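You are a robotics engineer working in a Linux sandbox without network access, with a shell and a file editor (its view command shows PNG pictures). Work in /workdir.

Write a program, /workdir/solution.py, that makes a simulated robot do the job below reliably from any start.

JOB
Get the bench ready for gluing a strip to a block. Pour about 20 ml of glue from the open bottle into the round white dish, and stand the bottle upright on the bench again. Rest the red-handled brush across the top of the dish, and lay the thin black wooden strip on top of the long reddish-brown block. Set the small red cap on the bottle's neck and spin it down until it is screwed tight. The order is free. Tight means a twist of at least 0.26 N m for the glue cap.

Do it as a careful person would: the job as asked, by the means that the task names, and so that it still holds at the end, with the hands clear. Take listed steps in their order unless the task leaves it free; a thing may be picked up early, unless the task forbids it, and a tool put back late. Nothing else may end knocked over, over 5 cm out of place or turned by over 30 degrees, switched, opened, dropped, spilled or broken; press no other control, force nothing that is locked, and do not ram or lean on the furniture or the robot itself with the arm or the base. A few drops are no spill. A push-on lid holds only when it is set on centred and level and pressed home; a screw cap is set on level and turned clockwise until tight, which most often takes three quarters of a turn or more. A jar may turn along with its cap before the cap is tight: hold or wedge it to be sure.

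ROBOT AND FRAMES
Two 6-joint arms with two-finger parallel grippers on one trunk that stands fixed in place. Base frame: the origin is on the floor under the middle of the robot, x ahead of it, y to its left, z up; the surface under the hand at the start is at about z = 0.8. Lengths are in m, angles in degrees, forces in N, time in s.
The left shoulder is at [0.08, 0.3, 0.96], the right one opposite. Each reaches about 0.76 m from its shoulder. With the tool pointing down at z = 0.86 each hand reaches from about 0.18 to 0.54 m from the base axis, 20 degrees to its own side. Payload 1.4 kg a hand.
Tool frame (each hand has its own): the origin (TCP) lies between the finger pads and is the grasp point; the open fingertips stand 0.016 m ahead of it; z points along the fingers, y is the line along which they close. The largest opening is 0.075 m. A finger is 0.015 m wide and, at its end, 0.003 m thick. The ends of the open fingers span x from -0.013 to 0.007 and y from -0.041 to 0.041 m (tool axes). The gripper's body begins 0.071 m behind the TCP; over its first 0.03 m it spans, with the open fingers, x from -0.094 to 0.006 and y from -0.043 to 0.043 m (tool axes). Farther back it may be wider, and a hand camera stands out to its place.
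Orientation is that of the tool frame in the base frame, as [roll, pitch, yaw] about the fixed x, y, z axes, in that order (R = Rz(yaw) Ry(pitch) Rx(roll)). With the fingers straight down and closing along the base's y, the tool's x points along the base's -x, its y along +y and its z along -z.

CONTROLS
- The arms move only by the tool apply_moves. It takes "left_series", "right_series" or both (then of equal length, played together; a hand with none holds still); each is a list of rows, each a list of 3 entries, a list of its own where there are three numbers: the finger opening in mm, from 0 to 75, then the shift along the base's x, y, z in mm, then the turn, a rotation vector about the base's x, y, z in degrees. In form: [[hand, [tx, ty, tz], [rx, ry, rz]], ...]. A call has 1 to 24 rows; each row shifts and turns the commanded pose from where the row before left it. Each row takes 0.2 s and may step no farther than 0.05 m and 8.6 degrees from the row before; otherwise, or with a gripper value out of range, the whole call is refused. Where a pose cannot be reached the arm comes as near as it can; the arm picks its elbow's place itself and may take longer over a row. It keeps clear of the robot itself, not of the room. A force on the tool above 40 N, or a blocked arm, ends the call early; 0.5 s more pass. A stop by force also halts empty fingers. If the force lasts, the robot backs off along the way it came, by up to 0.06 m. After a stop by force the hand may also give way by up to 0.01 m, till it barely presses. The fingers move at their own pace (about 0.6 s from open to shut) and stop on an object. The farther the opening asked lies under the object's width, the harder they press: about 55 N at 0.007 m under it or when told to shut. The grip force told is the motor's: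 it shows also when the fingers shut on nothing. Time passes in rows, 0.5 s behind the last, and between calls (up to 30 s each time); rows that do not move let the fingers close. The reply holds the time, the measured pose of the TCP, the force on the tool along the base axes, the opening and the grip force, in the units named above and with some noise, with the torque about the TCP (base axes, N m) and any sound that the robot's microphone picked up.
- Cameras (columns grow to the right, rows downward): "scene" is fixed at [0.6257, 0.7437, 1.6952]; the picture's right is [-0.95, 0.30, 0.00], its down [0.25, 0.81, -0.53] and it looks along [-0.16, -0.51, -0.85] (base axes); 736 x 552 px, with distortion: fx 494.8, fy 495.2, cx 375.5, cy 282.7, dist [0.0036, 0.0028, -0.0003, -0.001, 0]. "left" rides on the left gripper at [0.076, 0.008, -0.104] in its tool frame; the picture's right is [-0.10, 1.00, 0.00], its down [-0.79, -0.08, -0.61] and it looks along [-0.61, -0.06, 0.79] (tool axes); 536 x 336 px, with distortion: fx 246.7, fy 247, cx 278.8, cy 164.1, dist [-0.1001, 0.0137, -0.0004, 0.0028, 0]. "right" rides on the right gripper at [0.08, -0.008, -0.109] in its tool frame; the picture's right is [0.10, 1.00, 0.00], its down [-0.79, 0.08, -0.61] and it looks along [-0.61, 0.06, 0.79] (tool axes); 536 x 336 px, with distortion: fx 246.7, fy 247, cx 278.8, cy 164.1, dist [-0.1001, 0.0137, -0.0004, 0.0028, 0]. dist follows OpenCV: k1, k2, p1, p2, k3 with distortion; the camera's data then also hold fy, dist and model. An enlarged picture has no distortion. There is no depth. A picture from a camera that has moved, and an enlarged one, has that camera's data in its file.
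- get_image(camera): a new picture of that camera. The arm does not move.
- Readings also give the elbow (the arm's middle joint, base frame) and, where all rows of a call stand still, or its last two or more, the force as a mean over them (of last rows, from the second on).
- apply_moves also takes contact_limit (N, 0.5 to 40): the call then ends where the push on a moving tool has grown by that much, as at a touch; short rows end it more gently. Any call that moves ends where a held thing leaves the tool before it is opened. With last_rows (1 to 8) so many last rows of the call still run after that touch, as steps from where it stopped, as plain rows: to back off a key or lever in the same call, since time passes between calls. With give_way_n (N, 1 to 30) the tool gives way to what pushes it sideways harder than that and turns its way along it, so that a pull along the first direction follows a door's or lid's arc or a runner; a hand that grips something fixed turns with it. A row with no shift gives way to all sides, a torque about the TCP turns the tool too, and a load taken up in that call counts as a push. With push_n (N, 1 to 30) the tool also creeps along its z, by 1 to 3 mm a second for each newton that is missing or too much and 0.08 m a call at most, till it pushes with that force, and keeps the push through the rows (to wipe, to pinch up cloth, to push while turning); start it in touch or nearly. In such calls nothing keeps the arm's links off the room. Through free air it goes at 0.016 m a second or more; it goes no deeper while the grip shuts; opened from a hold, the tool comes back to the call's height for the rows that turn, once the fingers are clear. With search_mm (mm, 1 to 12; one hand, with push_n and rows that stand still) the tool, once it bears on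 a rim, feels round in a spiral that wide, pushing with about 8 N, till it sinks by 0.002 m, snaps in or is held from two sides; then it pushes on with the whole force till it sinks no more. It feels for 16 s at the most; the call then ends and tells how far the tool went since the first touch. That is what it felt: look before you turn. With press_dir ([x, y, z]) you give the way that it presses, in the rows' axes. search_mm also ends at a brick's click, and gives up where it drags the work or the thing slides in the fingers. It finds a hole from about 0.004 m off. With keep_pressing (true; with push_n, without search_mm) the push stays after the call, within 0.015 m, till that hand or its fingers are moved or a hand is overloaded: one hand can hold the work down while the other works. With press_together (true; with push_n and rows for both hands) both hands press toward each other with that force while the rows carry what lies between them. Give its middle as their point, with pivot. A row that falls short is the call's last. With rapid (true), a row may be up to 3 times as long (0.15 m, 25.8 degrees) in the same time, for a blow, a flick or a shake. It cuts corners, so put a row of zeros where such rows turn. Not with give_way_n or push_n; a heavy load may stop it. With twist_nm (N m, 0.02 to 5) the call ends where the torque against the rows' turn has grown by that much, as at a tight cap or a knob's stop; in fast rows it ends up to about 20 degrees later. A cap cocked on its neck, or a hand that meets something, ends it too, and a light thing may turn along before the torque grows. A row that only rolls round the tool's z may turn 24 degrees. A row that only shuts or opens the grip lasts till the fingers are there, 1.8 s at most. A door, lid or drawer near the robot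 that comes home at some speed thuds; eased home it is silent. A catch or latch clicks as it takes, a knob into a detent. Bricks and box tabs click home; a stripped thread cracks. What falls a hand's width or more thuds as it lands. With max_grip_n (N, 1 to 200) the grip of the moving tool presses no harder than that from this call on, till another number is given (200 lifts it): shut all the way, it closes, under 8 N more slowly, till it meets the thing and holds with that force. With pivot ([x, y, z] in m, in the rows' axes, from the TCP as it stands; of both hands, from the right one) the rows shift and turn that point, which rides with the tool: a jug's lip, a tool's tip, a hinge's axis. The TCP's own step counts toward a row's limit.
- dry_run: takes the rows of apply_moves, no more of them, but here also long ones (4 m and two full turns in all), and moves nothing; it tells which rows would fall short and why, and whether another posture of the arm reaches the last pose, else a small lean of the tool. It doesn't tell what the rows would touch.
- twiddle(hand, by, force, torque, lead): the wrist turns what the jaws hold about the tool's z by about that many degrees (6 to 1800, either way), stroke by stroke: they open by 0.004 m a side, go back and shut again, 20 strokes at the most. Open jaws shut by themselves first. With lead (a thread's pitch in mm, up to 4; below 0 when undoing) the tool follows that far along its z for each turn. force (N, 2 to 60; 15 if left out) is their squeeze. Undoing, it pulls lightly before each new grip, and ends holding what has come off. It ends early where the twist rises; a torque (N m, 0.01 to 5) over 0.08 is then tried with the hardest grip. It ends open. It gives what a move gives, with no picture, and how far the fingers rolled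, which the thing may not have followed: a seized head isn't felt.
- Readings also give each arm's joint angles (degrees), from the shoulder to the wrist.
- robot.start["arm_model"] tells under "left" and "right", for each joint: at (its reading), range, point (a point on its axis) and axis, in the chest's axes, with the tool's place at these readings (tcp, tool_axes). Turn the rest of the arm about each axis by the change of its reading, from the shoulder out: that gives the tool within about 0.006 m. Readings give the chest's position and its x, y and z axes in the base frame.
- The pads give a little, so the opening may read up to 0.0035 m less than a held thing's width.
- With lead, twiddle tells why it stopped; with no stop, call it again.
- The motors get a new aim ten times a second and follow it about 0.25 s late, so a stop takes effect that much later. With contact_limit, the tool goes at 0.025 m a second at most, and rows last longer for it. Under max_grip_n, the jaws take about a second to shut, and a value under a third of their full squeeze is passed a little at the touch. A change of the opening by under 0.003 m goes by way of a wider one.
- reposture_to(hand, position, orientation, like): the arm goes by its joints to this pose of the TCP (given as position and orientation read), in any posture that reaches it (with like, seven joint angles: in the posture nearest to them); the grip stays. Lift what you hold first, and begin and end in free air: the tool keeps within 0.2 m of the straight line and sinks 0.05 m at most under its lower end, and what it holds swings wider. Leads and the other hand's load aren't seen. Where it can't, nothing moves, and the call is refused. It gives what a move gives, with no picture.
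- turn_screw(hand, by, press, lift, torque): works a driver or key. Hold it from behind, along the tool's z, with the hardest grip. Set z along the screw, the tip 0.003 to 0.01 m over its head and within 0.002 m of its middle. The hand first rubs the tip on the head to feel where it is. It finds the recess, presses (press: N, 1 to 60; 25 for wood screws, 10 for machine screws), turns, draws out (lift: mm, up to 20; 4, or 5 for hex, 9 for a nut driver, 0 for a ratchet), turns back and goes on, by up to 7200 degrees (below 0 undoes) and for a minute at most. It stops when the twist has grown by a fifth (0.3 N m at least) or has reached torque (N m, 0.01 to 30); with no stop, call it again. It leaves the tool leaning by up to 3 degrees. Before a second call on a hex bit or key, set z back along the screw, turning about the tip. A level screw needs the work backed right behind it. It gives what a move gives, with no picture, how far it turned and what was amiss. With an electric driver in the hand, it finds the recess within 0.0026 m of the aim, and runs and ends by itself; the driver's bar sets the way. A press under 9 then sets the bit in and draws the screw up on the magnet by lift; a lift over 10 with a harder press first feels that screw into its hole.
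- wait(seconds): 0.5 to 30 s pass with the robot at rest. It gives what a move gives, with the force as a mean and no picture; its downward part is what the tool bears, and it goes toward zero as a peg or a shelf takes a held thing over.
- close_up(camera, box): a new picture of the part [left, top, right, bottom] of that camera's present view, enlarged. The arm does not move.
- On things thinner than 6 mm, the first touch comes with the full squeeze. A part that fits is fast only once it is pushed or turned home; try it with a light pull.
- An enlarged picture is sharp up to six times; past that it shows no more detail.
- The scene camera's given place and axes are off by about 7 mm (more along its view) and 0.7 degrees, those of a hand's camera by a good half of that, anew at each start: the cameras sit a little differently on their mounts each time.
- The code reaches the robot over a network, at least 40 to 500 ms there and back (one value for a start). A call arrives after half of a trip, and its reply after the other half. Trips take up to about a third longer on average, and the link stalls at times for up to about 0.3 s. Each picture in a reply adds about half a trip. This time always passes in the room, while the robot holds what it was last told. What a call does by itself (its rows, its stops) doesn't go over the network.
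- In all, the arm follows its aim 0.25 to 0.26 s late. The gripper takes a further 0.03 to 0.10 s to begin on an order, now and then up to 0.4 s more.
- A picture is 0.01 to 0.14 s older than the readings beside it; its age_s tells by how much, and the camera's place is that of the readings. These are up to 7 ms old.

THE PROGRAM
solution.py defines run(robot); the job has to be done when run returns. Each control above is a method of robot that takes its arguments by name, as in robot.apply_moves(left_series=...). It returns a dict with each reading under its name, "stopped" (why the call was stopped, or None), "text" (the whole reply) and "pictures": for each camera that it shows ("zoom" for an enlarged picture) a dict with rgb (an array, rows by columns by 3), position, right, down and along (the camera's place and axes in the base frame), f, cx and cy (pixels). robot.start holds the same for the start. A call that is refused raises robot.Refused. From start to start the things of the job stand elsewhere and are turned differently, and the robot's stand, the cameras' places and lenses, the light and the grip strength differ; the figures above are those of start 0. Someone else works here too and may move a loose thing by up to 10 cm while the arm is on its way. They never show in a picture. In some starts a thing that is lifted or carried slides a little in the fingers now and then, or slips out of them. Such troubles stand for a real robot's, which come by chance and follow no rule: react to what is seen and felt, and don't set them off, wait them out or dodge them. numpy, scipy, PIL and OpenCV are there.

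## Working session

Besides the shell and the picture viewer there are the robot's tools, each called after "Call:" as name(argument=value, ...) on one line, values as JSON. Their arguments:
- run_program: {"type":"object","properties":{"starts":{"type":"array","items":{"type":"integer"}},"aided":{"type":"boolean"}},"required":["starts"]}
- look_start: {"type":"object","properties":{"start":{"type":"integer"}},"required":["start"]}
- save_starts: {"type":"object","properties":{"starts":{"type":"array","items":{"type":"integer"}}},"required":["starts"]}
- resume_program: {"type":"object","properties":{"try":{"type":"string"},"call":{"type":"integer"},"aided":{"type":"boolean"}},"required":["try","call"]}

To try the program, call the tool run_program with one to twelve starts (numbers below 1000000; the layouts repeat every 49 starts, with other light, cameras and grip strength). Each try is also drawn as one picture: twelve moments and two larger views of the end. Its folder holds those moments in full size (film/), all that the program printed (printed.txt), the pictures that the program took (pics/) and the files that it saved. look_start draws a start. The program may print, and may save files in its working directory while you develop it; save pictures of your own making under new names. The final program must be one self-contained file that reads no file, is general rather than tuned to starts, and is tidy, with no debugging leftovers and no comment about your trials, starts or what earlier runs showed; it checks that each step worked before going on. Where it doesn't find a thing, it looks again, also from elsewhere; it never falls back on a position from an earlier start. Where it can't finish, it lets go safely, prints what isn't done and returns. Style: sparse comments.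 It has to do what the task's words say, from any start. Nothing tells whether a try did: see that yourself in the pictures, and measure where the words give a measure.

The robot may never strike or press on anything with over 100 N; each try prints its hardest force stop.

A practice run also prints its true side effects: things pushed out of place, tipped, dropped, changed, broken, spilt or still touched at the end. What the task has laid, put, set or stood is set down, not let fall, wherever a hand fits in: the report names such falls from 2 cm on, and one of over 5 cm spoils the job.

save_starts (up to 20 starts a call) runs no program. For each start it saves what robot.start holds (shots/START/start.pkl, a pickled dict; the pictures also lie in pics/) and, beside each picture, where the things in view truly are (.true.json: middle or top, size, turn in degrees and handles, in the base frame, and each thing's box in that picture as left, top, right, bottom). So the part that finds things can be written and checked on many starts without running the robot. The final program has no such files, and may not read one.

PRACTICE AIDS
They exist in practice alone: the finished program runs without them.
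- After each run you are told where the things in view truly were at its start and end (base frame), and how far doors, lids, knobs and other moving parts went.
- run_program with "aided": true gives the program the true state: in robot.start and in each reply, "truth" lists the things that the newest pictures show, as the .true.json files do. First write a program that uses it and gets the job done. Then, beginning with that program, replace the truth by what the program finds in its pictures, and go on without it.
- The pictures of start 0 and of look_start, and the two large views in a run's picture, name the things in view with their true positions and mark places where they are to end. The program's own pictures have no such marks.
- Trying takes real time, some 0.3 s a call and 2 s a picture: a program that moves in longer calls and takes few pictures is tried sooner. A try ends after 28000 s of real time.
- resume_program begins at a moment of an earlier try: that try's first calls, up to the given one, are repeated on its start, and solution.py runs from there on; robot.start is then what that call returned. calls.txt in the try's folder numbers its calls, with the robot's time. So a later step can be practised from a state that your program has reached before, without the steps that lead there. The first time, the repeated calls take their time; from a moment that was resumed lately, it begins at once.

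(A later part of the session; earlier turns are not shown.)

```bash
cd /workdir; ls; wc -l src/* dev/*.py; cat src/a_geom.py src/b_view.py src/c_body.py
```

```text
__pycache__
dev
pics
runs
shots
solution.py
src
start0
   197 src/a_geom.py
   220 src/b_view.py
    69 src/c_body.py
   259 src/d_things.py
   242 src/e_rig.py
   308 src/f_eyes.py
   296 src/g_hands.py
   193 src/h_job.py
    14 dev/ba1.py
    36 dev/ba2.py
    18 dev/ba3.py
    48 dev/cal.py
    11 dev/chk_body.py
    35 dev/colors.py
    11 dev/cv.py
    44 dev/design.py
    35 dev/det1.py
    16 dev/det2.py
    34 dev/fit1.py
    65 dev/kin0.py
     4 dev/lib.py
    19 dev/mont.py
    41 dev/off.py
    17 dev/rect.py
    16 dev/reg1.py
    21 dev/shape.py
     8 dev/sheet.py
     3 dev/sv.py
     5 dev/t1.py
    17 dev/t10.py
     7 dev/t11.py
     7 dev/t12.py
    16 dev/t13.py
    20 dev/t14.py
    10 dev/t15.py
    23 dev/t16.py
    32 dev/t17.py
    14 dev/t2.py
     4 dev/t3.py
    12 dev/t4.py
     7 dev/t5.py
     6 dev/t6.py
    14 dev/t7.py
    20 dev/t8.py
     9 dev/t9.py
    77 dev/tools.py
    62 dev/vis0.py
    22 dev/x1.py
     9 dev/x10.py
    13 dev/x11.py
    15 dev/x12.py
    15 dev/x13.py
    29 dev/x2.py
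    33 dev/x3.py
    15 dev/x4.py
    23 dev/x5.py
    15 dev/x6.py
    35 dev/x7.py
     6 dev/x8.py
     4 dev/x9.py
    15 dev/xc.py
  2891 total
"""Pour glue into the dish, cap the bottle, lay the strip on the block and rest the brush on the dish.

The arms' readings are off by degrees, so the bench's cork is mapped first and every
hand picture is located on that map. Things are found by fitting their shapes to the pictures.
"""
import copy

import cv2
import numpy as np
from scipy.optimize import least_squares
from scipy.spatial.distance import cdist
from scipy.spatial.transform import Rotation

DEG = np.pi / 180
BENCH = 0.8
UP = np.array([0.0, 0.0, 1.0])


class Trouble(Exception):
    """A step could not be done as planned."""


# ---------------------------------------------------------------- geometry

def turn(axis, angle):
    angle = np.asarray(angle, float)
    i, j = (axis + 1) % 3, (axis + 2) % 3
    R = np.zeros(angle.shape + (3, 3))
    R[..., axis, axis] = 1
    R[..., i, i] = R[..., j, j] = np.cos(angle)
    R[..., j, i] = np.sin(angle)
    R[..., i, j] = -R[..., j, i]
    return R


def rx(angle):
    return turn(0, angle)


def ry(angle):
    return turn(1, angle)


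def rz(angle):
    return turn(2, angle)


def pose(R=np.eye(3), p=(0, 0, 0)):
    R, p = np.asarray(R, float), np.asarray(p, float)
    T = np.zeros(np.broadcast_shapes(R.shape[:-2], p.shape[:-1]) + (4, 4))
    T[..., :3, :3], T[..., :3, 3], T[..., 3, 3] = R, p, 1
    return T


def inv(T):
    R = np.swapaxes(T[..., :3, :3], -1, -2)
    return pose(R, -(R @ T[..., :3, 3:])[..., 0])


def carry(T, points):
    return np.asarray(points) @ np.swapaxes(T[..., :3, :3], -1, -2) + T[..., None, :3, 3]


def shifted(T, by):
    return pose(p=by) @ T


def rotvec(R):
    return Rotation.from_matrix(R).as_rotvec()


def spin(vector):
    return Rotation.from_rotvec(vector).as_matrix()


def nudge(x):
    return pose(spin(x[..., 3:]), x[..., :3])


def gap(A, B):
    """Distance and angle between poses."""
    trace = np.einsum("...ij,...ij", A[..., :3, :3], B[..., :3, :3])
    return (np.linalg.norm(A[..., :3, 3] - B[..., :3, 3], axis=-1),
            np.arccos(np.clip((trace - 1) / 2, -1, 1)))


def blend(A, B, t):
    t = np.asarray(t, float)[:, None]
    R = spin(t * rotvec(B[:3, :3] @ A[:3, :3].T)) @ A[:3, :3]
    return pose(R, A[:3, 3] + t * (B[:3, 3] - A[:3, 3]))


def standing(x, y, yaw=0.0, z=BENCH):
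    x, y, z = np.broadcast_arrays(x, y, z)
    return pose(rz(yaw), np.stack([x, y, z], -1))


def heading(T):
    return np.arctan2(T[..., 1, 0], T[..., 0, 0])


def lean(T):
    return np.arccos(np.clip(T[..., 2, 2], -1, 1))


def wrap(angle):
    return (angle + np.pi) % (2 * np.pi) - np.pi


def unit(v):
    return v / np.maximum(np.linalg.norm(v, axis=-1, keepdims=True), 1e-12)


def mesh(*axes):
    return [a.ravel() for a in np.meshgrid(*axes, indexing="ij")]


def solve(misfit, spread, rounds=6):
    """Gauss-Newton for unknowns of a given spread about zero; large misfits count less in later rounds."""
    x = np.zeros(len(spread))
    for k in range(rounds):
        errors = misfit(x)
        weight = (1 + (k > 1) * (errors / 2) ** 2) ** -0.5
        slopes = np.array([misfit(x + step) - errors for step in np.diag(spread * 1e-3)]) * weight * 1e3
        x = x - spread * np.linalg.solve(slopes @ slopes.T + np.eye(len(x)), slopes @ (errors * weight) + x / spread)
    return x


def pointing(azimuth, tilt, side=0.0):
    """Tool axes: fingers down, swung by tilt toward azimuth (camera behind for tilt > 0)."""
    return rz(azimuth) @ rx(side) @ ry(np.pi - np.asarray(tilt, float))


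# ---------------------------------------------------------------- kinematics

SIDE = {"left": 1, "right": -1}
UPPER_ARM, FOREARM, WRIST, ELBOW_BEND = 0.264, 0.2522, 0.074, 13.76 * DEG
TOOL = np.array([0.044, 0.0, 0.1665])
LOW = np.array([-110, -85, 24, -88, -88, -118]) * DEG
HIGH = np.array([110, 115, 172, 88, 88, 118]) * DEG


def arm_base(hand):
    return np.array([0.06, 0.3 * SIDE[hand], 0.96])


def links(hand, q):
    """Shoulder, elbow, wrist pitch joint, wrist centre, wrist link axes and tool pose."""
    q = np.moveaxis(np.asarray(q, float), -1, 0)
    R = rz(q[0])
    shoulder = arm_base(hand) + 0.02 * R[..., 0]
    elbow = shoulder + UPPER_ARM * (R @ ry(q[1]))[..., 2]
    pitch = elbow + FOREARM * (R @ ry(q[1] + q[2] - ELBOW_BEND))[..., 2]
    W = R @ ry(q[1] + q[2] + q[3])
    centre = pitch + WRIST * W[..., 2]
    R = W @ rx(q[4]) @ rz(q[5])
    return shoulder, elbow, pitch, centre, W, pose(R, centre + R @ TOOL)


def fk(hand, q):
    return links(hand, q)[-1]


def ik(hand, T):
    """Joint angles; out of reach, the elbow comes out straight and so beyond its limit."""
    w = T[..., :3, 3] - T[..., :3, :3] @ TOOL - arm_base(hand)
    q0 = np.arctan2(w[..., 1], w[..., 0])
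    M = rz(-q0) @ T[..., :3, :3]
    s = np.arctan2(M[..., 0, 2], M[..., 2, 2])
    s = np.where(s < -np.pi / 2, s + 2 * np.pi, s)
    r = np.hypot(w[..., 0], w[..., 1]) - 0.02 - WRIST * np.sin(s)
    z = w[..., 2] - WRIST * np.cos(s)
    c = np.clip((r * r + z * z - UPPER_ARM ** 2 - FOREARM ** 2) / (2 * UPPER_ARM * FOREARM), -1, 1)
    e = np.arccos(c)
    q1 = np.arctan2(r, z) - np.arctan2(FOREARM * np.sin(e), UPPER_ARM + FOREARM * c)
    q2 = e + ELBOW_BEND
    return np.stack([q0, q1, q2, s - q1 - q2, -np.arcsin(np.clip(M[..., 1, 2], -1, 1)),
                     np.arctan2(M[..., 1, 0], M[..., 1, 1])], -1)


def slack(q):
    return np.minimum(q - LOW, HIGH - q).min(-1)


def read_pose(reply, hand):
    R = Rotation.from_euler("xyz", reply[hand + "_orientation"], degrees=True).as_matrix()
    return pose(R, reply[hand + "_position"])


def read_joints(reply, hand):
    q = ik(hand, read_pose(reply, hand))
    if q[2] > ELBOW_BEND + 6 * DEG and abs(q[4]) < 84 * DEG:
        return q
    a, s = np.array(reply[hand + "_joint angles"])[[0, 1, 3, 4, 5, 6]] * DEG, -SIDE[hand]
    return np.array([s * a[0], a[1], a[2], a[3], s * (a[4] - np.pi / 2), s * a[5]])


# ---------------------------------------------------------------- pictures

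def ramp(x, zero, one):
    return np.clip((x - zero) / (one - zero), 0, 1)


def sample(image, uv):
    flat = np.asarray(uv, np.float32).reshape(-1, 2)
    count = len(flat)
    flat = np.vstack([flat, np.zeros((-count % 512 or 512, 2), np.float32)]).reshape(-1, 512, 2)
    out = cv2.remap(image, flat, None, cv2.INTER_LINEAR, borderMode=cv2.BORDER_REPLICATE)
    return out.reshape((-1,) + image.shape[2:])[:count].reshape(uv.shape[:-1] + image.shape[2:])


def fill(shape, polygons):
    mask = np.zeros(shape, np.uint8)
    for polygon in polygons:
        points = np.clip(polygon, -2e4, 2e4).astype(np.float32)
        cv2.fillConvexPoly(mask, np.round(cv2.convexHull(points) * 8).astype(np.int32), 1, shift=3)
    return mask


def grow(mask, pixels):
    size = 2 * abs(int(pixels)) + 1
    kernel = cv2.getStructuringElement(cv2.MORPH_ELLIPSE, (size, size))
    return (cv2.dilate if pixels > 0 else cv2.erode)(mask.astype(np.uint8), kernel) > 0


def camera_pose(picture):
    u, _, vt = np.linalg.svd(np.array([picture["right"], picture["down"], picture["along"]], float).T)
    return pose(u @ vt, picture["position"])


class View:
    """A picture with its lens and the best estimate of where it was taken."""

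    def __init__(self, picture, T, cork=None):
        self.rgb = np.asarray(picture["rgb"])
        self.shape = self.rgb.shape[:2]
        self.f = np.array([picture["f"], picture.get("fy", picture["f"])], float)
        self.c = np.array([picture["cx"], picture["cy"]], float) - 0.5
        self.dist = np.array(picture.get("dist", np.zeros(5)), float)
        self.T = T
        self.hidden = np.zeros(self.shape, bool)
        self.located = False
        smooth = cv2.GaussianBlur(self.rgb.astype(np.float32), (0, 0), 0.8) + 4
        self.tone = np.dstack([np.log(smooth[..., 0] / smooth[..., 1]), np.log(smooth[..., 1] / smooth[..., 2]),
                               np.log(smooth.mean(-1))])
        self.cork = self.cork_tone() if cork is None else cork
        self.maps = {}

    def cork_tone(self):
        tone = self.tone[::3, ::3].reshape(-1, 3)
        tone = tone[(tone[:, 0] > 0.05) & (tone[:, 0] < 0.5) & (tone[:, 1] > 0.24) & (tone[:, 1] < 0.7)]
        return np.median(tone, 0) if len(tone) > 300 else np.array([0.27, 0.41, 4.6], np.float32)

    def colour(self, name):
        """How much each pixel looks like a material, judged against the cork."""
        if name not in self.maps:
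            self.maps[name] = COLOURS[name](*np.moveaxis(self.tone - self.cork, -1, 0)).astype(np.float32)
        return self.maps[name]

    def contrast(self):
        """The picture with its differences in hue from the cork raised above those in light."""
        if "contrast" not in self.maps:
            cork = unit(np.exp([self.cork[0], 0, -self.cork[1]]))
            self.maps["contrast"] = (self.rgb @ (4 * np.eye(3) - 3 * np.outer(cork, cork))).astype(np.float32)
        return self.maps["contrast"]

    def without(self, mask):
        view = copy.copy(self)
        view.hidden = self.hidden | mask
        return view

    def project(self, points):
        local = (np.asarray(points) - self.T[:3, 3]) @ self.T[:3, :3]
        depth = np.maximum(local[..., 2], 1e-3)
        x, y = local[..., 0] / depth, local[..., 1] / depth
        if self.dist.any():
            k1, k2, p1, p2, k3 = self.dist
            r2 = np.minimum(x * x + y * y, 3.0)
            k = 1 + r2 * (k1 + r2 * (k2 + r2 * k3))
            u, v = np.clip(x, -2, 2), np.clip(y, -2, 2)
            x, y = x * k + 2 * p1 * u * v + p2 * (r2 + 2 * u * u), y * k + p1 * (r2 + 2 * v * v) + 2 * p2 * u * v
        return np.stack([x, y], -1) * self.f + self.c

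    def rays(self, uv):
        xy = (np.asarray(uv, float).reshape(-1, 1, 2) - self.c) / self.f
        if self.dist.any():
            xy = cv2.undistortPoints(xy, np.eye(3), self.dist)
        return np.c_[xy[:, 0], np.ones(len(xy))]

    def inside(self, uv, border=1):
        return ((uv >= border) & (uv <= np.array(self.shape[::-1]) - 1 - border)).all(-1)

    def shows(self, uv, border=1):
        pixel = np.clip(np.round(uv), 0, np.array(self.shape[::-1]) - 1).astype(int)
        return self.inside(uv, border) & ~self.hidden[pixel[..., 1], pixel[..., 0]]

    def depth(self, points):
        return (points - self.T[:3, 3]) @ self.T[:3, 2]

    def scale(self, point):
        """Pixels per metre at a point."""
        return self.f[0] / max(self.depth(point), 0.03)

    def frame(self, points):
        """A box in the picture's shape that holds the points, enlarged six times at most."""
        uv, size = self.project(points), np.array(self.shape[::-1])
        half = size * np.clip((np.ptp(uv, axis=0) / size).max(), 1 / 6, 1) / 2
        middle = np.clip((uv.min(0) + uv.max(0)) / 2, half, size - half)
        return np.r_[middle - half, middle + half].round().astype(int).tolist()


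def on_plane(T, rays, z=BENCH):
    d = rays @ T[:3, :3].T
    return T[:3, 3] + d * ((z - T[2, 3]) / np.minimum(d[:, 2], -1e-3))[:, None]


COLOURS = {
    "cork": lambda a, b, l: ramp(abs(a), 0.13, 0.07) * ramp(b, -0.22, -0.12) * ramp(b, 0.3, 0.2),
    "red": lambda a, b, l: ramp(a, 0.16, 0.36) * ramp(b, -0.05, -0.14),
    "maroon": lambda a, b, l: ramp(a, -0.17, -0.07) * ramp(a, 0.45, 0.32) * ramp(b, -0.2, -0.3),
    "ebony": lambda a, b, l: ramp(a, -0.04, -0.13) * ramp(b, -0.14, -0.26) * ramp(l, 1.1, 0.6),
    "shade": lambda a, b, l: ramp(l, -0.7, -1.1),
    "black": lambda a, b, l: ramp(a, -0.02, -0.1) * ramp(b, -0.08, -0.18) * ramp(l, -0.1, -0.5),
    "grey": lambda a, b, l: ramp(a, -0.06, -0.15) * ramp(a, -0.5, -0.42) * ramp(b, -0.12, -0.22),
    "label": lambda a, b, l: ramp(a, -0.035, -0.095),
    "cream": lambda a, b, l: ramp(a, -0.04, -0.1) * ramp(a, -0.36, -0.26) * ramp(b, -0.26, -0.16),
}


class BenchMap:
    """The cork's grain seen from above, a millimetre to a cell."""
    ORIGIN, CELL, SHAPE = np.array([0.1, -0.8]), 0.001, (900, 1720)
    HALF = 17

    def __init__(self):
        self.grain = np.zeros(self.SHAPE, np.float32)
        self.known = np.zeros(self.SHAPE, bool)

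    def flatten(self, view, reach):
        height, width = view.shape
        u, v = mesh(np.linspace(0, width - 1, 12), np.linspace(0, height - 1, 12))
        seen = on_plane(view.T, view.rays(np.c_[u, v]))[:, :2]
        seen = np.clip(seen, view.T[:2, 3] - reach, view.T[:2, 3] + reach)
        low = np.clip((seen.min(0) - self.ORIGIN) / self.CELL, 0, np.array(self.SHAPE) - 60).astype(int)
        high = np.clip((seen.max(0) - self.ORIGIN) / self.CELL, low + 60, self.SHAPE).astype(int)
        i, j = np.mgrid[low[0]:high[0], low[1]:high[1]]
        points = np.dstack([self.ORIGIN[0] + i * self.CELL, self.ORIGIN[1] + j * self.CELL, np.full(i.shape, BENCH)])
        uv = view.project(points).astype(np.float32)
        away = points - view.T[:3, 3]
        distance = np.linalg.norm(away, axis=-1)
        good = view.inside(uv) & (distance < reach) & (-away[..., 2] > 0.24 * distance)
        cork = cv2.GaussianBlur(view.colour("cork") * ~view.hidden, (0, 0), 1)
        weight = grow(good & (cv2.remap(cork, uv, None, cv2.INTER_LINEAR) > 0.6), -3).astype(np.float32)
        fine = max(view.scale(points[good].mean(0)) * self.CELL if good.any() else 1, 0.6)
        light = cv2.GaussianBlur(np.log(view.rgb.sum(-1, dtype=np.float32) + 10), (0, 0), 0.5 * fine)
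        light = cv2.remap(light, uv, None, cv2.INTER_LINEAR)

        def mean(image, sigma):
            return cv2.GaussianBlur(image * weight, (0, 0), sigma) / (cv2.GaussianBlur(weight, (0, 0), sigma) + 1e-3)
        grain = mean(light, 1) - mean(light, 5)
        return low, grain / (np.sqrt(mean(grain * grain, 7)) + 2e-3) * weight, weight > 0

    def add(self, view, reach):
        (i, j), grain, good = self.flatten(view, reach)
        area = np.s_[i:i + grain.shape[0], j:j + grain.shape[1]]
        fresh = good & ~self.known[area]
        self.grain[area][fresh] = grain[fresh]
        self.known[area] |= good

    def match(self, view, search):
        """Rays of the view and the map's points that show the same grain."""
        low, grain, good = self.flatten(view, 0.5)
        h, far = self.HALF, self.HALF + search
        cover = cv2.blur(good.astype(np.float32), (2 * h + 1, 2 * h + 1), borderType=cv2.BORDER_CONSTANT)
        stride = int(np.clip(np.sqrt((cover > 0.8).sum() / 90), 9, 40))
        pairs = []
        for i, j in np.argwhere(cover[::stride, ::stride] > 0.8) * stride:
            m, n = low + (i, j)
            if min(i, j) < h or i + h >= good.shape[0] or j + h >= good.shape[1]:
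                continue
            if min(m, n) < far or m + far >= self.SHAPE[0] or n + far >= self.SHAPE[1]:
                continue
            c = cv2.matchTemplate(self.grain[m - far:m + far + 1, n - far:n + far + 1] + 1e-2,
                                  grain[i - h:i + h + 1, j - h:j + h + 1], cv2.TM_CCORR_NORMED)
            _, peak, _, (x, y) = cv2.minMaxLoc(c)
            if peak > 0.5 and 0 < x < 2 * search and 0 < y < 2 * search:
                dy = 0.5 * (c[y - 1, x] - c[y + 1, x]) / min(c[y - 1, x] - 2 * peak + c[y + 1, x], -1e-6)
                dx = 0.5 * (c[y, x - 1] - c[y, x + 1]) / min(c[y, x - 1] - 2 * peak + c[y, x + 1], -1e-6)
                pairs.append([m, n, m + y + dy - search, n + x + dx - search])
        if len(pairs) < 10:
            return None
        here, there = (self.ORIGIN + np.array(pairs).reshape(-1, 2, 2) * self.CELL).transpose(1, 0, 2)
        inliers = cv2.findHomography(here, there, cv2.RANSAC, 0.0025 if search > 8 else 0.001, maxIters=4000)[1]
        if inliers is None or inliers.sum() < max(10, 0.3 * len(here)):
            return None
        keep = inliers[:, 0] > 0
        here, there = (np.c_[p[keep], np.full(keep.sum(), BENCH)] for p in (here, there))
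        rays = (here - view.T[:3, 3]) @ view.T[:3, :3]
        return rays / rays[:, 2:], there

    def locate(self, view, search):
        """Correct the view's pose; returns the matches, or None and leaves it as it was."""
        guess = view.T
        trust = np.repeat([0.2 / (search * self.CELL), 0.07 / (search * self.CELL)], 3)
        for radius in (search, 5) if search < 20 else (search, 8, 4):
            found = self.match(view, radius)
            if found is None:
                view.T = guess
                return None
            rays, points = found
            fit = least_squares(lambda x: np.r_[(on_plane(guess @ nudge(x), rays) - points)[:, :2].ravel() * 1e3,
                                                x * trust * 10], np.zeros(6), x_scale=0.01, loss="soft_l1", f_scale=0.5)
            view.T = guess @ nudge(fit.x)
        view.located = True
        return found


# ---------------------------------------------------------------- the robot's shape

# Slices of a finger: z, far edge in x, thickness. Its near edge is at x = 0.007.
FINGER = np.array([[16, -7, 3], [8, -15, 4.5], [0, -23, 6], [-8, -31, 8.5], [-19, -42, 13], [-32, -56, 19],
                   [-46, -94, 25], [-64, -94, 25]]) / 1000
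TIP = np.array([0.0065, 0.0017, 0.0157])


def box(x, y, z):
    return np.stack(mesh(x, y, z), -1) / 1000


def gripper_parts(opening):
    """Convex pieces of the hand in the tool frame."""
    parts = [box([-94, 4], [-46, 46], [-88, -64]), box([-76, -12], [-31, 31], [-200, -88]),
             box([-94, 7], [-opening * 500 - 25, opening * 500 + 25], [-72, -57])]
    for side in (1, -1):
        slices = [[[x, side * (opening / 2 + y), z] for x in (0.007, far) for y in (0, thick)] for z, far, thick in FINGER]
        parts += [np.array(a + b) for a, b in zip(slices, slices[1:])]
    return parts


def gripper_spheres(opening, lens):
    """Rows of centre and radius that cover the hand and its camera, the fingertips first."""
    spheres = []
    for z, far, thick in FINGER:
        count = int((0.007 - far) / (0.007 + 0.2 * (0.016 - z))) + 2
        spheres += [[x, side * (opening / 2 + y), z, 0] for side in (1, -1) for x in np.linspace(far, 0.007, count)
                    for y in ((0, thick) if z < 0.01 else (thick / 2,))]
    spheres += [[x, y, -0.076, 0.012] for x in (-0.08, -0.055, -0.03, -0.006) for y in (-0.036, -0.012, 0.012, 0.036)]
    spheres += [[-0.044, 0, z, 0.031] for z in (-0.105, -0.13, -0.155, -0.178)] + [[-0.082, 0, -0.1, 0.018]]
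    spheres += [[x, 0, -0.12, 0.011] for x in (0.0, 0.02, 0.04, 0.06)]
    return np.array(spheres + [[*(lens + [0.007, 0, -0.009]), 0.019]])


def link_spheres(hand, q):
    """Centres (per posture) and radii that cover the arm from the wrist to the shoulder."""
    shoulder, elbow, pitch, centre, W, _ = links(hand, q)
    motor = -W[..., 0]
    spheres = [(centre + 0.05 * motor, 0.035), (centre + 0.066 * motor, 0.035), ((centre + pitch) / 2, 0.036), (pitch, 0.042)]
    spheres += [(elbow + t * (pitch - elbow), 0.046) for t in (0, 0.2, 0.4, 0.6, 0.8)]
    spheres += [(shoulder + t * (elbow - shoulder), 0.045) for t in (0.66, 0.33)]
    return np.stack([centre for centre, _ in spheres], -2), [radius for _, radius in spheres]


def find_fingertips(views, expected):
    """Pixels of the two open fingertips: what stays dark while the cork passes behind."""
    warm = []
    for view in views:
        level = view.rgb[..., 0].astype(np.float32) - view.rgb[..., 2]
        cork = view.colour("cork")
        around = cv2.GaussianBlur(level * cork, (0, 0), 12) / (cv2.GaussianBlur(cork, (0, 0), 12) + 0.01)
        near = cv2.GaussianBlur(cork, (0, 0), 12) > 0.15
        warm.append(np.where(near, np.clip(level / np.maximum(around, 15), 0, 1), np.nan).astype(np.float32))
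    warm = np.sort(np.nan_to_num(warm), 0)[-2 if len(views) > 2 else -1:].mean(0)
    tips = []
    for u, v in np.round(expected).astype(int):
        patch = cv2.resize(warm[v - 30:v + 45, u - 35:u + 35], None, fx=4, fy=4, interpolation=cv2.INTER_CUBIC)
        count, labels, stats, _ = cv2.connectedComponentsWithStats((patch < 0.5).astype(np.uint8))
        if count < 2:
            return None
        rows, columns = np.nonzero(labels == 1 + np.argmax(stats[1:, 4]))
        top = rows <= rows.min() + 5
        if rows.min() == 0 or np.ptp(columns[top]) > 40:
            return None
        tips.append([u - 35 + (columns[top].mean() - 1.5) / 4, v - 30 + (rows.min() - 2) / 4])
    return np.array(tips)
```

```bash
cd /workdir; cat src/d_things.py
```

```text
# ---------------------------------------------------------------- the things

def lathe(*rings, count=28):
    angle = np.arange(count) * 2 * np.pi / count
    return np.vstack([np.c_[r * np.cos(angle), r * np.sin(angle), np.full(count, z)] for r, z in rings]) / 1000


def slab(outline, *layers):
    """A shape symmetric about z = 8 mm; each layer is a half thickness and how far it stays inside the outline."""
    start = outline[0][0]
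    return np.array([[max(x, start + inset * (start < -80)), side * max(y - inset, 0), 8 + way * half]
                     for x, y in outline for half, inset in layers for side in (1, -1) for way in (1, -1)]) / 1000


def facing_up(x, y, z):
    points = box(x, y, [z])
    return points, np.tile(UP, (len(points), 1))


def facing_out(*rings, rise=0.0):
    points = lathe(*rings, count=14)
    return points, unit(unit(points * [1, 1, 0]) + rise * UP)


def sides(x, y, z):
    along, across = np.linspace(-0.8, 0.8, 5) * x, np.linspace(-0.8, 0.8, 5) * y
    return (np.vstack([box(along, [-y], [z]), box(along, [y], [z]), box([-x], across, [z]), box([x], across, [z])]),
            np.repeat([[0, -1.0, 0], [0, 1, 0], [-1, 0, 0], [1, 0, 0]], 5, 0))


def outward(view, T, points, tangents):
    """Pixels of points on a closed curve and its outward normals in the picture."""
    uv = view.project(carry(T, points))
    along = unit(view.project(carry(T, points + 1e-3 * tangents)) - uv)
    normal = np.c_[along[:, 1], -along[:, 0]]
    return uv, normal * np.sign((normal * (uv - uv.mean(0))).sum(1))[:, None]


def summit(merit, height, steps):
    """Per row, the middle of the peak of height around the best merit, and the index of that."""
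    best = np.clip(np.argmax(merit, 1), 3, merit.shape[1] - 4)
    row, around = np.arange(len(best)), best[:, None] + np.arange(-3, 4)
    top = height[row[:, None], around]
    weight = np.maximum(top - 0.6 * top.max(1, keepdims=True), 0) + 1e-6
    return (weight * steps[around]).sum(1) / weight.sum(1), (row, best)


class Thing:
    """Convex parts (for outlines), colour probes (for finding) and a size; x is its length."""

    def __init__(self, name, size, symmetry, parts, probes, seed, ring=None, seat=None):
        self.name, self.size, self.symmetry = name, np.array(size) / 1000, symmetry * DEG
        self.seat = (seat or size[2]) / 1000
        self.parts, self.probes, self.ring = parts, probes, ring
        self.seed = seed[0], np.array(seed[1]) / 1000
        self.round = symmetry == 0
        self.T = self.support = None
        self.lost = False
        x, y, z = size[0] / 2, size[1] / 2, size[2]
        self.fence = facing_out((x + 5, 0)) if self.round else sides(x + 5, y + 5, 0)
        self.skin = np.vstack([part for _, part in parts]) if self.round else box(
            np.linspace(-x, x, int(x / 7) + 1), [-y, y], [0, z])

    @property
    def place(self):
        return self.T[:3, 3]

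    @property
    def level(self):
        """The height of what it lies on."""
        return BENCH + (self.support.seat if self.support else 0)

    def distance(self, points, T=None):
        local = carry(inv(self.T if T is None else T), points)
        height = abs(local[..., 2] - self.size[2] / 2) - self.size[2] / 2
        if self.round:
            radius = self.size[0] / 2
            if self.name == "bottle":
                radius = np.interp(local[..., 2], [0.07, 0.091], [radius, 0.0145])
            out = [np.hypot(local[..., 0], local[..., 1]) - radius, height]
        else:
            out = [abs(local[..., 0]) - self.size[0] / 2, abs(local[..., 1]) - self.size[1] / 2, height]
        return np.linalg.norm(np.maximum(out, 0), axis=0) + np.minimum(np.max(out, 0), 0)

    def silhouette(self, view, T=None):
        T = self.T if T is None else T
        if view.depth(carry(T, self.skin)).min() < 0.02:
            return np.zeros(view.shape, bool)
        return fill(view.shape, [view.project(carry(T, part)) for _, part in self.parts]) > 0

    def score(self, view, poses, ground=None):
        """How well the colours fit at each pose, and how much of the thing is in sight there."""
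        def probe(points, normals, image, cull=True):
            world = carry(poses, points)
            uv = view.project(world)
            front = (unit(view.T[:3, 3] - world) * carry(pose(poses[:, :3, :3]), normals)).sum(-1) > 0.15
            front |= not cull
            return sample(image, uv), front & view.shows(uv), front

        total, shown, count = np.ones(len(poses)), 0, 0
        for colour, (points, normals) in self.probes:
            value, seen, front = probe(points, normals, view.colour(colour))
            total *= np.where(seen.any(1), (value * seen).sum(1) / np.maximum(seen.sum(1), 1) + 0.02, 0.7)
            shown, count = shown + seen.sum(1), count + front.sum(1)
        total **= 1 / len(self.probes)
        if ground is not None:
            points, normals = self.fence
            low, seen_low, _ = probe(points, normals, ground, False)
            high, seen_high, _ = probe(points + self.size * UP, normals, ground, False)
            free = np.where(seen_low & seen_high, 0.15 + 0.85 * np.maximum(low, high), 0.8)
            total *= free.mean(1) ** 2
        return total, shown / np.maximum(count, 1)

    def edges(self, view, T, reach):
        """Rows of model point, image normal and the edge seen near it; and how many were sought."""
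        span = (reach * view.scale(carry(T, self.size * UP / 2)[0]) + 5.5) // 1
        steps = np.arange(-span, span + 0.1, 0.5)
        bias = np.exp(-0.5 * (steps[6:-6] / span) ** 2)
        outlines = [view.project(carry(T, part)).astype(np.float32) for _, part in self.parts]
        hulls = [cv2.convexHull(uv, returnPoints=False)[:, 0] for uv in outlines]
        rows, count = [np.zeros((0, 7))], 0
        for k, ((colour, part), hull) in enumerate(zip(self.parts, hulls)):
            if colour is None:
                continue
            a, b = part[hull], part[np.roll(hull, -1)]
            length = np.linalg.norm(outlines[k][np.roll(hull, -1)] - outlines[k][hull], axis=1)
            at = np.r_[0, np.cumsum(length)]
            where = np.linspace(0, at[-1], int(np.clip(at[-1] / 3, 24, 110)), endpoint=False) + 0.01
            i = np.clip(np.searchsorted(at, where) - 1, 0, len(a) - 1)
            points = a[i] + ((where - at[i]) / np.maximum(length[i], 1e-6))[:, None] * (b[i] - a[i])
            uv, normal = outward(view, T, points, unit(b[i] - a[i]))
            keep = view.shows(uv, 3) & view.shows(uv + 3 * normal) & view.shows(uv - 3 * normal)
            for j, other in enumerate(hulls):
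                if j != k:
                    keep &= [cv2.pointPolygonTest(outlines[j][other], p, True) < -2 for p in (uv + 2.5 * normal).tolist()]
            if keep.any():
                line = uv[keep, None] + steps[:, None] * normal[keep, None]
                seen, own = sample(view.contrast(), line), sample(view.colour(colour), line)
                if self.name in ("block", "strip", "cap"):
                    own = np.maximum(own, sample(view.colour("shade"), line))
                slope = np.linalg.norm(seen[:, 8:-4] - seen[:, 4:-8], axis=-1)
                sharp = slope * (own[:, :-12] + 0.05) * view.shows(line[:, 6:-6])
                beyond = (1.15 - own[:, 12:]) * (1 + sample(view.colour("cork"), line[:, 12:]))
                found, best = summit(sharp * beyond * bias, slope, steps[6:-6])
                rows.append(np.c_[points[keep], normal[keep], uv[keep] + found[:, None] * normal[keep]][sharp[best] > 16])
                count += keep.sum()
        if self.ring and view.scale(carry(T, self.size * UP)[0]) > 1100:
            points = lathe(self.ring, count=72)
            uv, normal = outward(view, T, points, unit(np.cross(UP, points)))
            keep = view.shows(uv, 3) & (unit(points[:, :2]) @ unit(carry(inv(T), view.T[:3, 3])[0, :2]) > -0.1)
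            if keep.any():
                red = sample(view.tone[..., 0], uv[keep, None] + steps[:, None] * normal[keep, None])
                red = red[:, 6:-6] - red.min(1, keepdims=True)
                found, best = summit(red * bias, red, steps[6:-6])
                rows.append(np.c_[points[keep], normal[keep], uv[keep] + found[:, None] * normal[keep]][red[best] > 0.15])
                count += keep.sum()
        return np.vstack(rows), count

    def refine(self, views, place, prior, reaches=(0.005, 0.002, 0.001)):
        """Fit place(x) to the outline; prior holds the spread of each unknown. Returns pose and support."""
        x, support = np.zeros(len(prior)), 0.0
        for reach in reaches:
            data = [(view, *self.edges(view, place(x), reach)) for view in views]
            if sum(len(rows) for _, rows, _ in data) < 10:
                return place(x), 0.0

            depths = [view.depth(carry(place(x), rows[:, :3])) * max(1, view.scale(place(x)[:3, 3]) * 0.0005) for view, rows, _ in data]
            firm = np.sqrt(max(sum(map(len, depths)) / 30, 1)) / np.asarray(prior)

            def misfit(x):
                errors = []
                for (view, rows, _), depth in zip(data, depths):
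                    points = carry(place(x), rows[:, :3])
                    errors.append(((view.project(points) - rows[:, 5:]) * rows[:, 3:5]).sum(1) * view.depth(points) / depth)
                return np.concatenate(errors + [x * firm])
            fit = least_squares(misfit, x, x_scale=np.asarray(prior), loss="cauchy" if reach < 0.003 else "soft_l1",
                                f_scale=0.8, xtol=1e-3, ftol=1e-4)
            x = fit.x
            support = (abs(fit.fun[:-len(x)]) < 1.6).sum() / sum(count for _, _, count in data)
        return place(x), support

    def fit_flat(self, views, start, reaches=(0.007, 0.004, 0.002, 0.001), spread=0.02):
        return self.refine(views, lambda x: start @ standing(x[0], x[1], x[2], 0),
                           [spread, spread, 1e-3 if self.round else 15 * spread], reaches)

    def bare(self, view, T):
        """The share of its outline that shows only the surface it should lie on."""
        parts = [fill(view.shape, [view.project(carry(T, part))]).astype(int) * (1 if colour else -9) for colour, part in self.parts]
        inside = grow(np.sum(parts, 0) > 0, -1 - 0.0005 * view.scale(T[:3, 3])) & ~view.hidden
        under = np.maximum(view.colour("cork"), view.colour("maroon") * (self.support is not None and not self.support.round))
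        return under[inside].mean() if inside.any() else 0.0

    def find(self, view, low, high, z, ground):
        """The best pose lying flat at height z between two corners, with its merit; None if unseen."""
        colour, seed = self.seed
        v, u = np.nonzero((view.colour(colour) > 0.5) & ~view.hidden)
        if len(u) < 12:
            return None
        thin = np.random.default_rng(0).permutation(len(u))[:20000]
        spots = on_plane(view.T, view.rays(np.c_[u, v][thin]), z + seed[2])[:, :2]
        spots = spots[(spots > low + seed[0]).all(1) & (spots < high - seed[0]).all(1)]
        if not len(spots):
            return None
        cell = 0.004 if self.size[1] < 0.04 else 0.006
        if self.name == "felt":
            spots = (spots[::len(spots) // 1500 + 1, None] + box([-35, -18, 0, 18, 35], [-35, -18, 0, 18, 35], [0])[:, :2]).reshape(-1, 2)
        spots = np.unique(np.round(spots / cell), axis=0)[:, None] * cell
        yaw = np.arange(0, max(self.symmetry - 1e-6, 1e-6), 9 * DEG)
        centres = spots[::len(spots) * len(yaw) // 30000 + 1] - seed[0] * np.c_[np.cos(yaw), np.sin(yaw)]
        poses = standing(centres[..., 0], centres[..., 1], yaw, z).reshape(-1, 4, 4)
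        if len(poses) > 3000:
            rough = view.project(carry(poses, self.probes[0][1][0][::2]))
            poses = poses[np.argsort(-sample(view.colour(self.probes[0][0]), rough).mean(1))[:6000]]
        score, shown = self.score(view, poses, ground)
        score *= ramp(shown, 0.2, 0.7)
        best = None
        for _ in range(3):
            k = np.argmax(score)
            if score[k] < 0.25 or best and score[k] < best[1] ** 2:
                break
            score[np.linalg.norm(poses[:, :2, 3] - poses[k, :2, 3], axis=1) < 0.025] = 0
            T, support = self.fit_flat([view], poses[k])
            fit, sight = self.score(view, T[None], ground)
            merit = np.sqrt(fit[0]) * support * ramp(sight[0], 0.2, 0.7)
            if best is None or merit > best[1]:
                best = T, merit
        return best if best and best[1] > 0.35 else None


def make_things():
    """The things, tall and large ones first."""
    bulb = [(-82.5, 3), (-80, 8), (-75, 12.5), (-66, 15), (-56, 14), (-38, 9.5)]
    things = [
        Thing("bottle", (53, 53, 114), 0,
              [("label", lathe((26, 1), (26.8, 4), (26.8, 70), (24.7, 75), (14, 88))), ("label", lathe((11.6, 88), (11.6, 113.5)))],
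              [("cream", facing_out((23, 77), (18, 83), rise=0.8)), ("label", facing_out((26.5, 15), (26.5, 35), (26.5, 58))),
               ("cream", facing_out((11.5, 97), (11.5, 108)))], ("cream", (0, 0, 80)), ring=(13.8, 88), seat=96),
        Thing("dish", (69, 69, 35), 0, [("grey", lathe((31.5, 0.5), (33.3, 4), (34.8, 28), (35, 34.7)))],
              [("grey", (lathe((31.5, 35), (18, 35), count=14), np.tile(UP, (28, 1)))), ("grey", facing_out((33, 8), (33.5, 22)))],
              ("grey", (0, 0, 35)), seat=33),
        Thing("block", (195, 60, 18), 180, [("maroon", box([-97.5, 97.5], [-30, 30], [0, 18]))],
              [("maroon", facing_up(np.linspace(-90, 90, 7), [-23, 0, 23], 18))], ("maroon", (0, 0, 18))),
        Thing("brush", (165, 30, 16), 360,
              [("red", slab(bulb, (1.5, 0), (5, 3), (6.5, 8))), ("red", slab([(-40, 9.5), (-8, 9.5)], (2, 0), (5, 2.5))),
               ("grey", slab([(-8, 12), (28, 12)], (3, 0), (6, 2.5))),
               ("black", np.vstack([slab([(28, 12.3), (76, 13.3)], (3, 0), (5.5, 2)), slab([(82.5, 13)], (2, 0))]))],
              [("red", facing_up([-76, -58, -48, -38, -28, -16], [-5, 0, 5], 12)), ("grey", facing_up([0, 10, 20], [-7, 0, 7], 14)),
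               ("black", facing_up([38, 55, 72], [-7, 0, 7], 13))], ("red", (-45, 0, 12))),
        Thing("cap", (29, 29, 24), 0, [("red", lathe((14.5, 0), (14.5, 22.5), (13.5, 24)))],
              [("red", (lathe((11, 24), (5, 24), count=8), np.tile(UP, (16, 1)))), ("red", facing_out((14.5, 4), (14.5, 14)))],
              ("red", (0, 0, 20))),
        Thing("strip", (89, 20, 7), 180, [("ebony", box([-44.2, 44.2], [-9.7, 9.7], [0, 6.9]))],
              [("ebony", facing_up(np.linspace(-40, 40, 7), [-6, 0, 6], 7))], ("ebony", (0, 0, 7))),
        Thing("felt", (70, 50, 30), 180, [("grey", box([-34, 34], [-24, 24], [1, 7])), (None, box([-33, 33], [-23, 23], [7, 30]))],
              [("grey", sides(35, 25, 4)), ("cork", facing_up([-22, 0, 22], [-14, 14], 30))], ("grey", (0, 0, 4))),
    ]
    return {thing.name: thing for thing in things}
```

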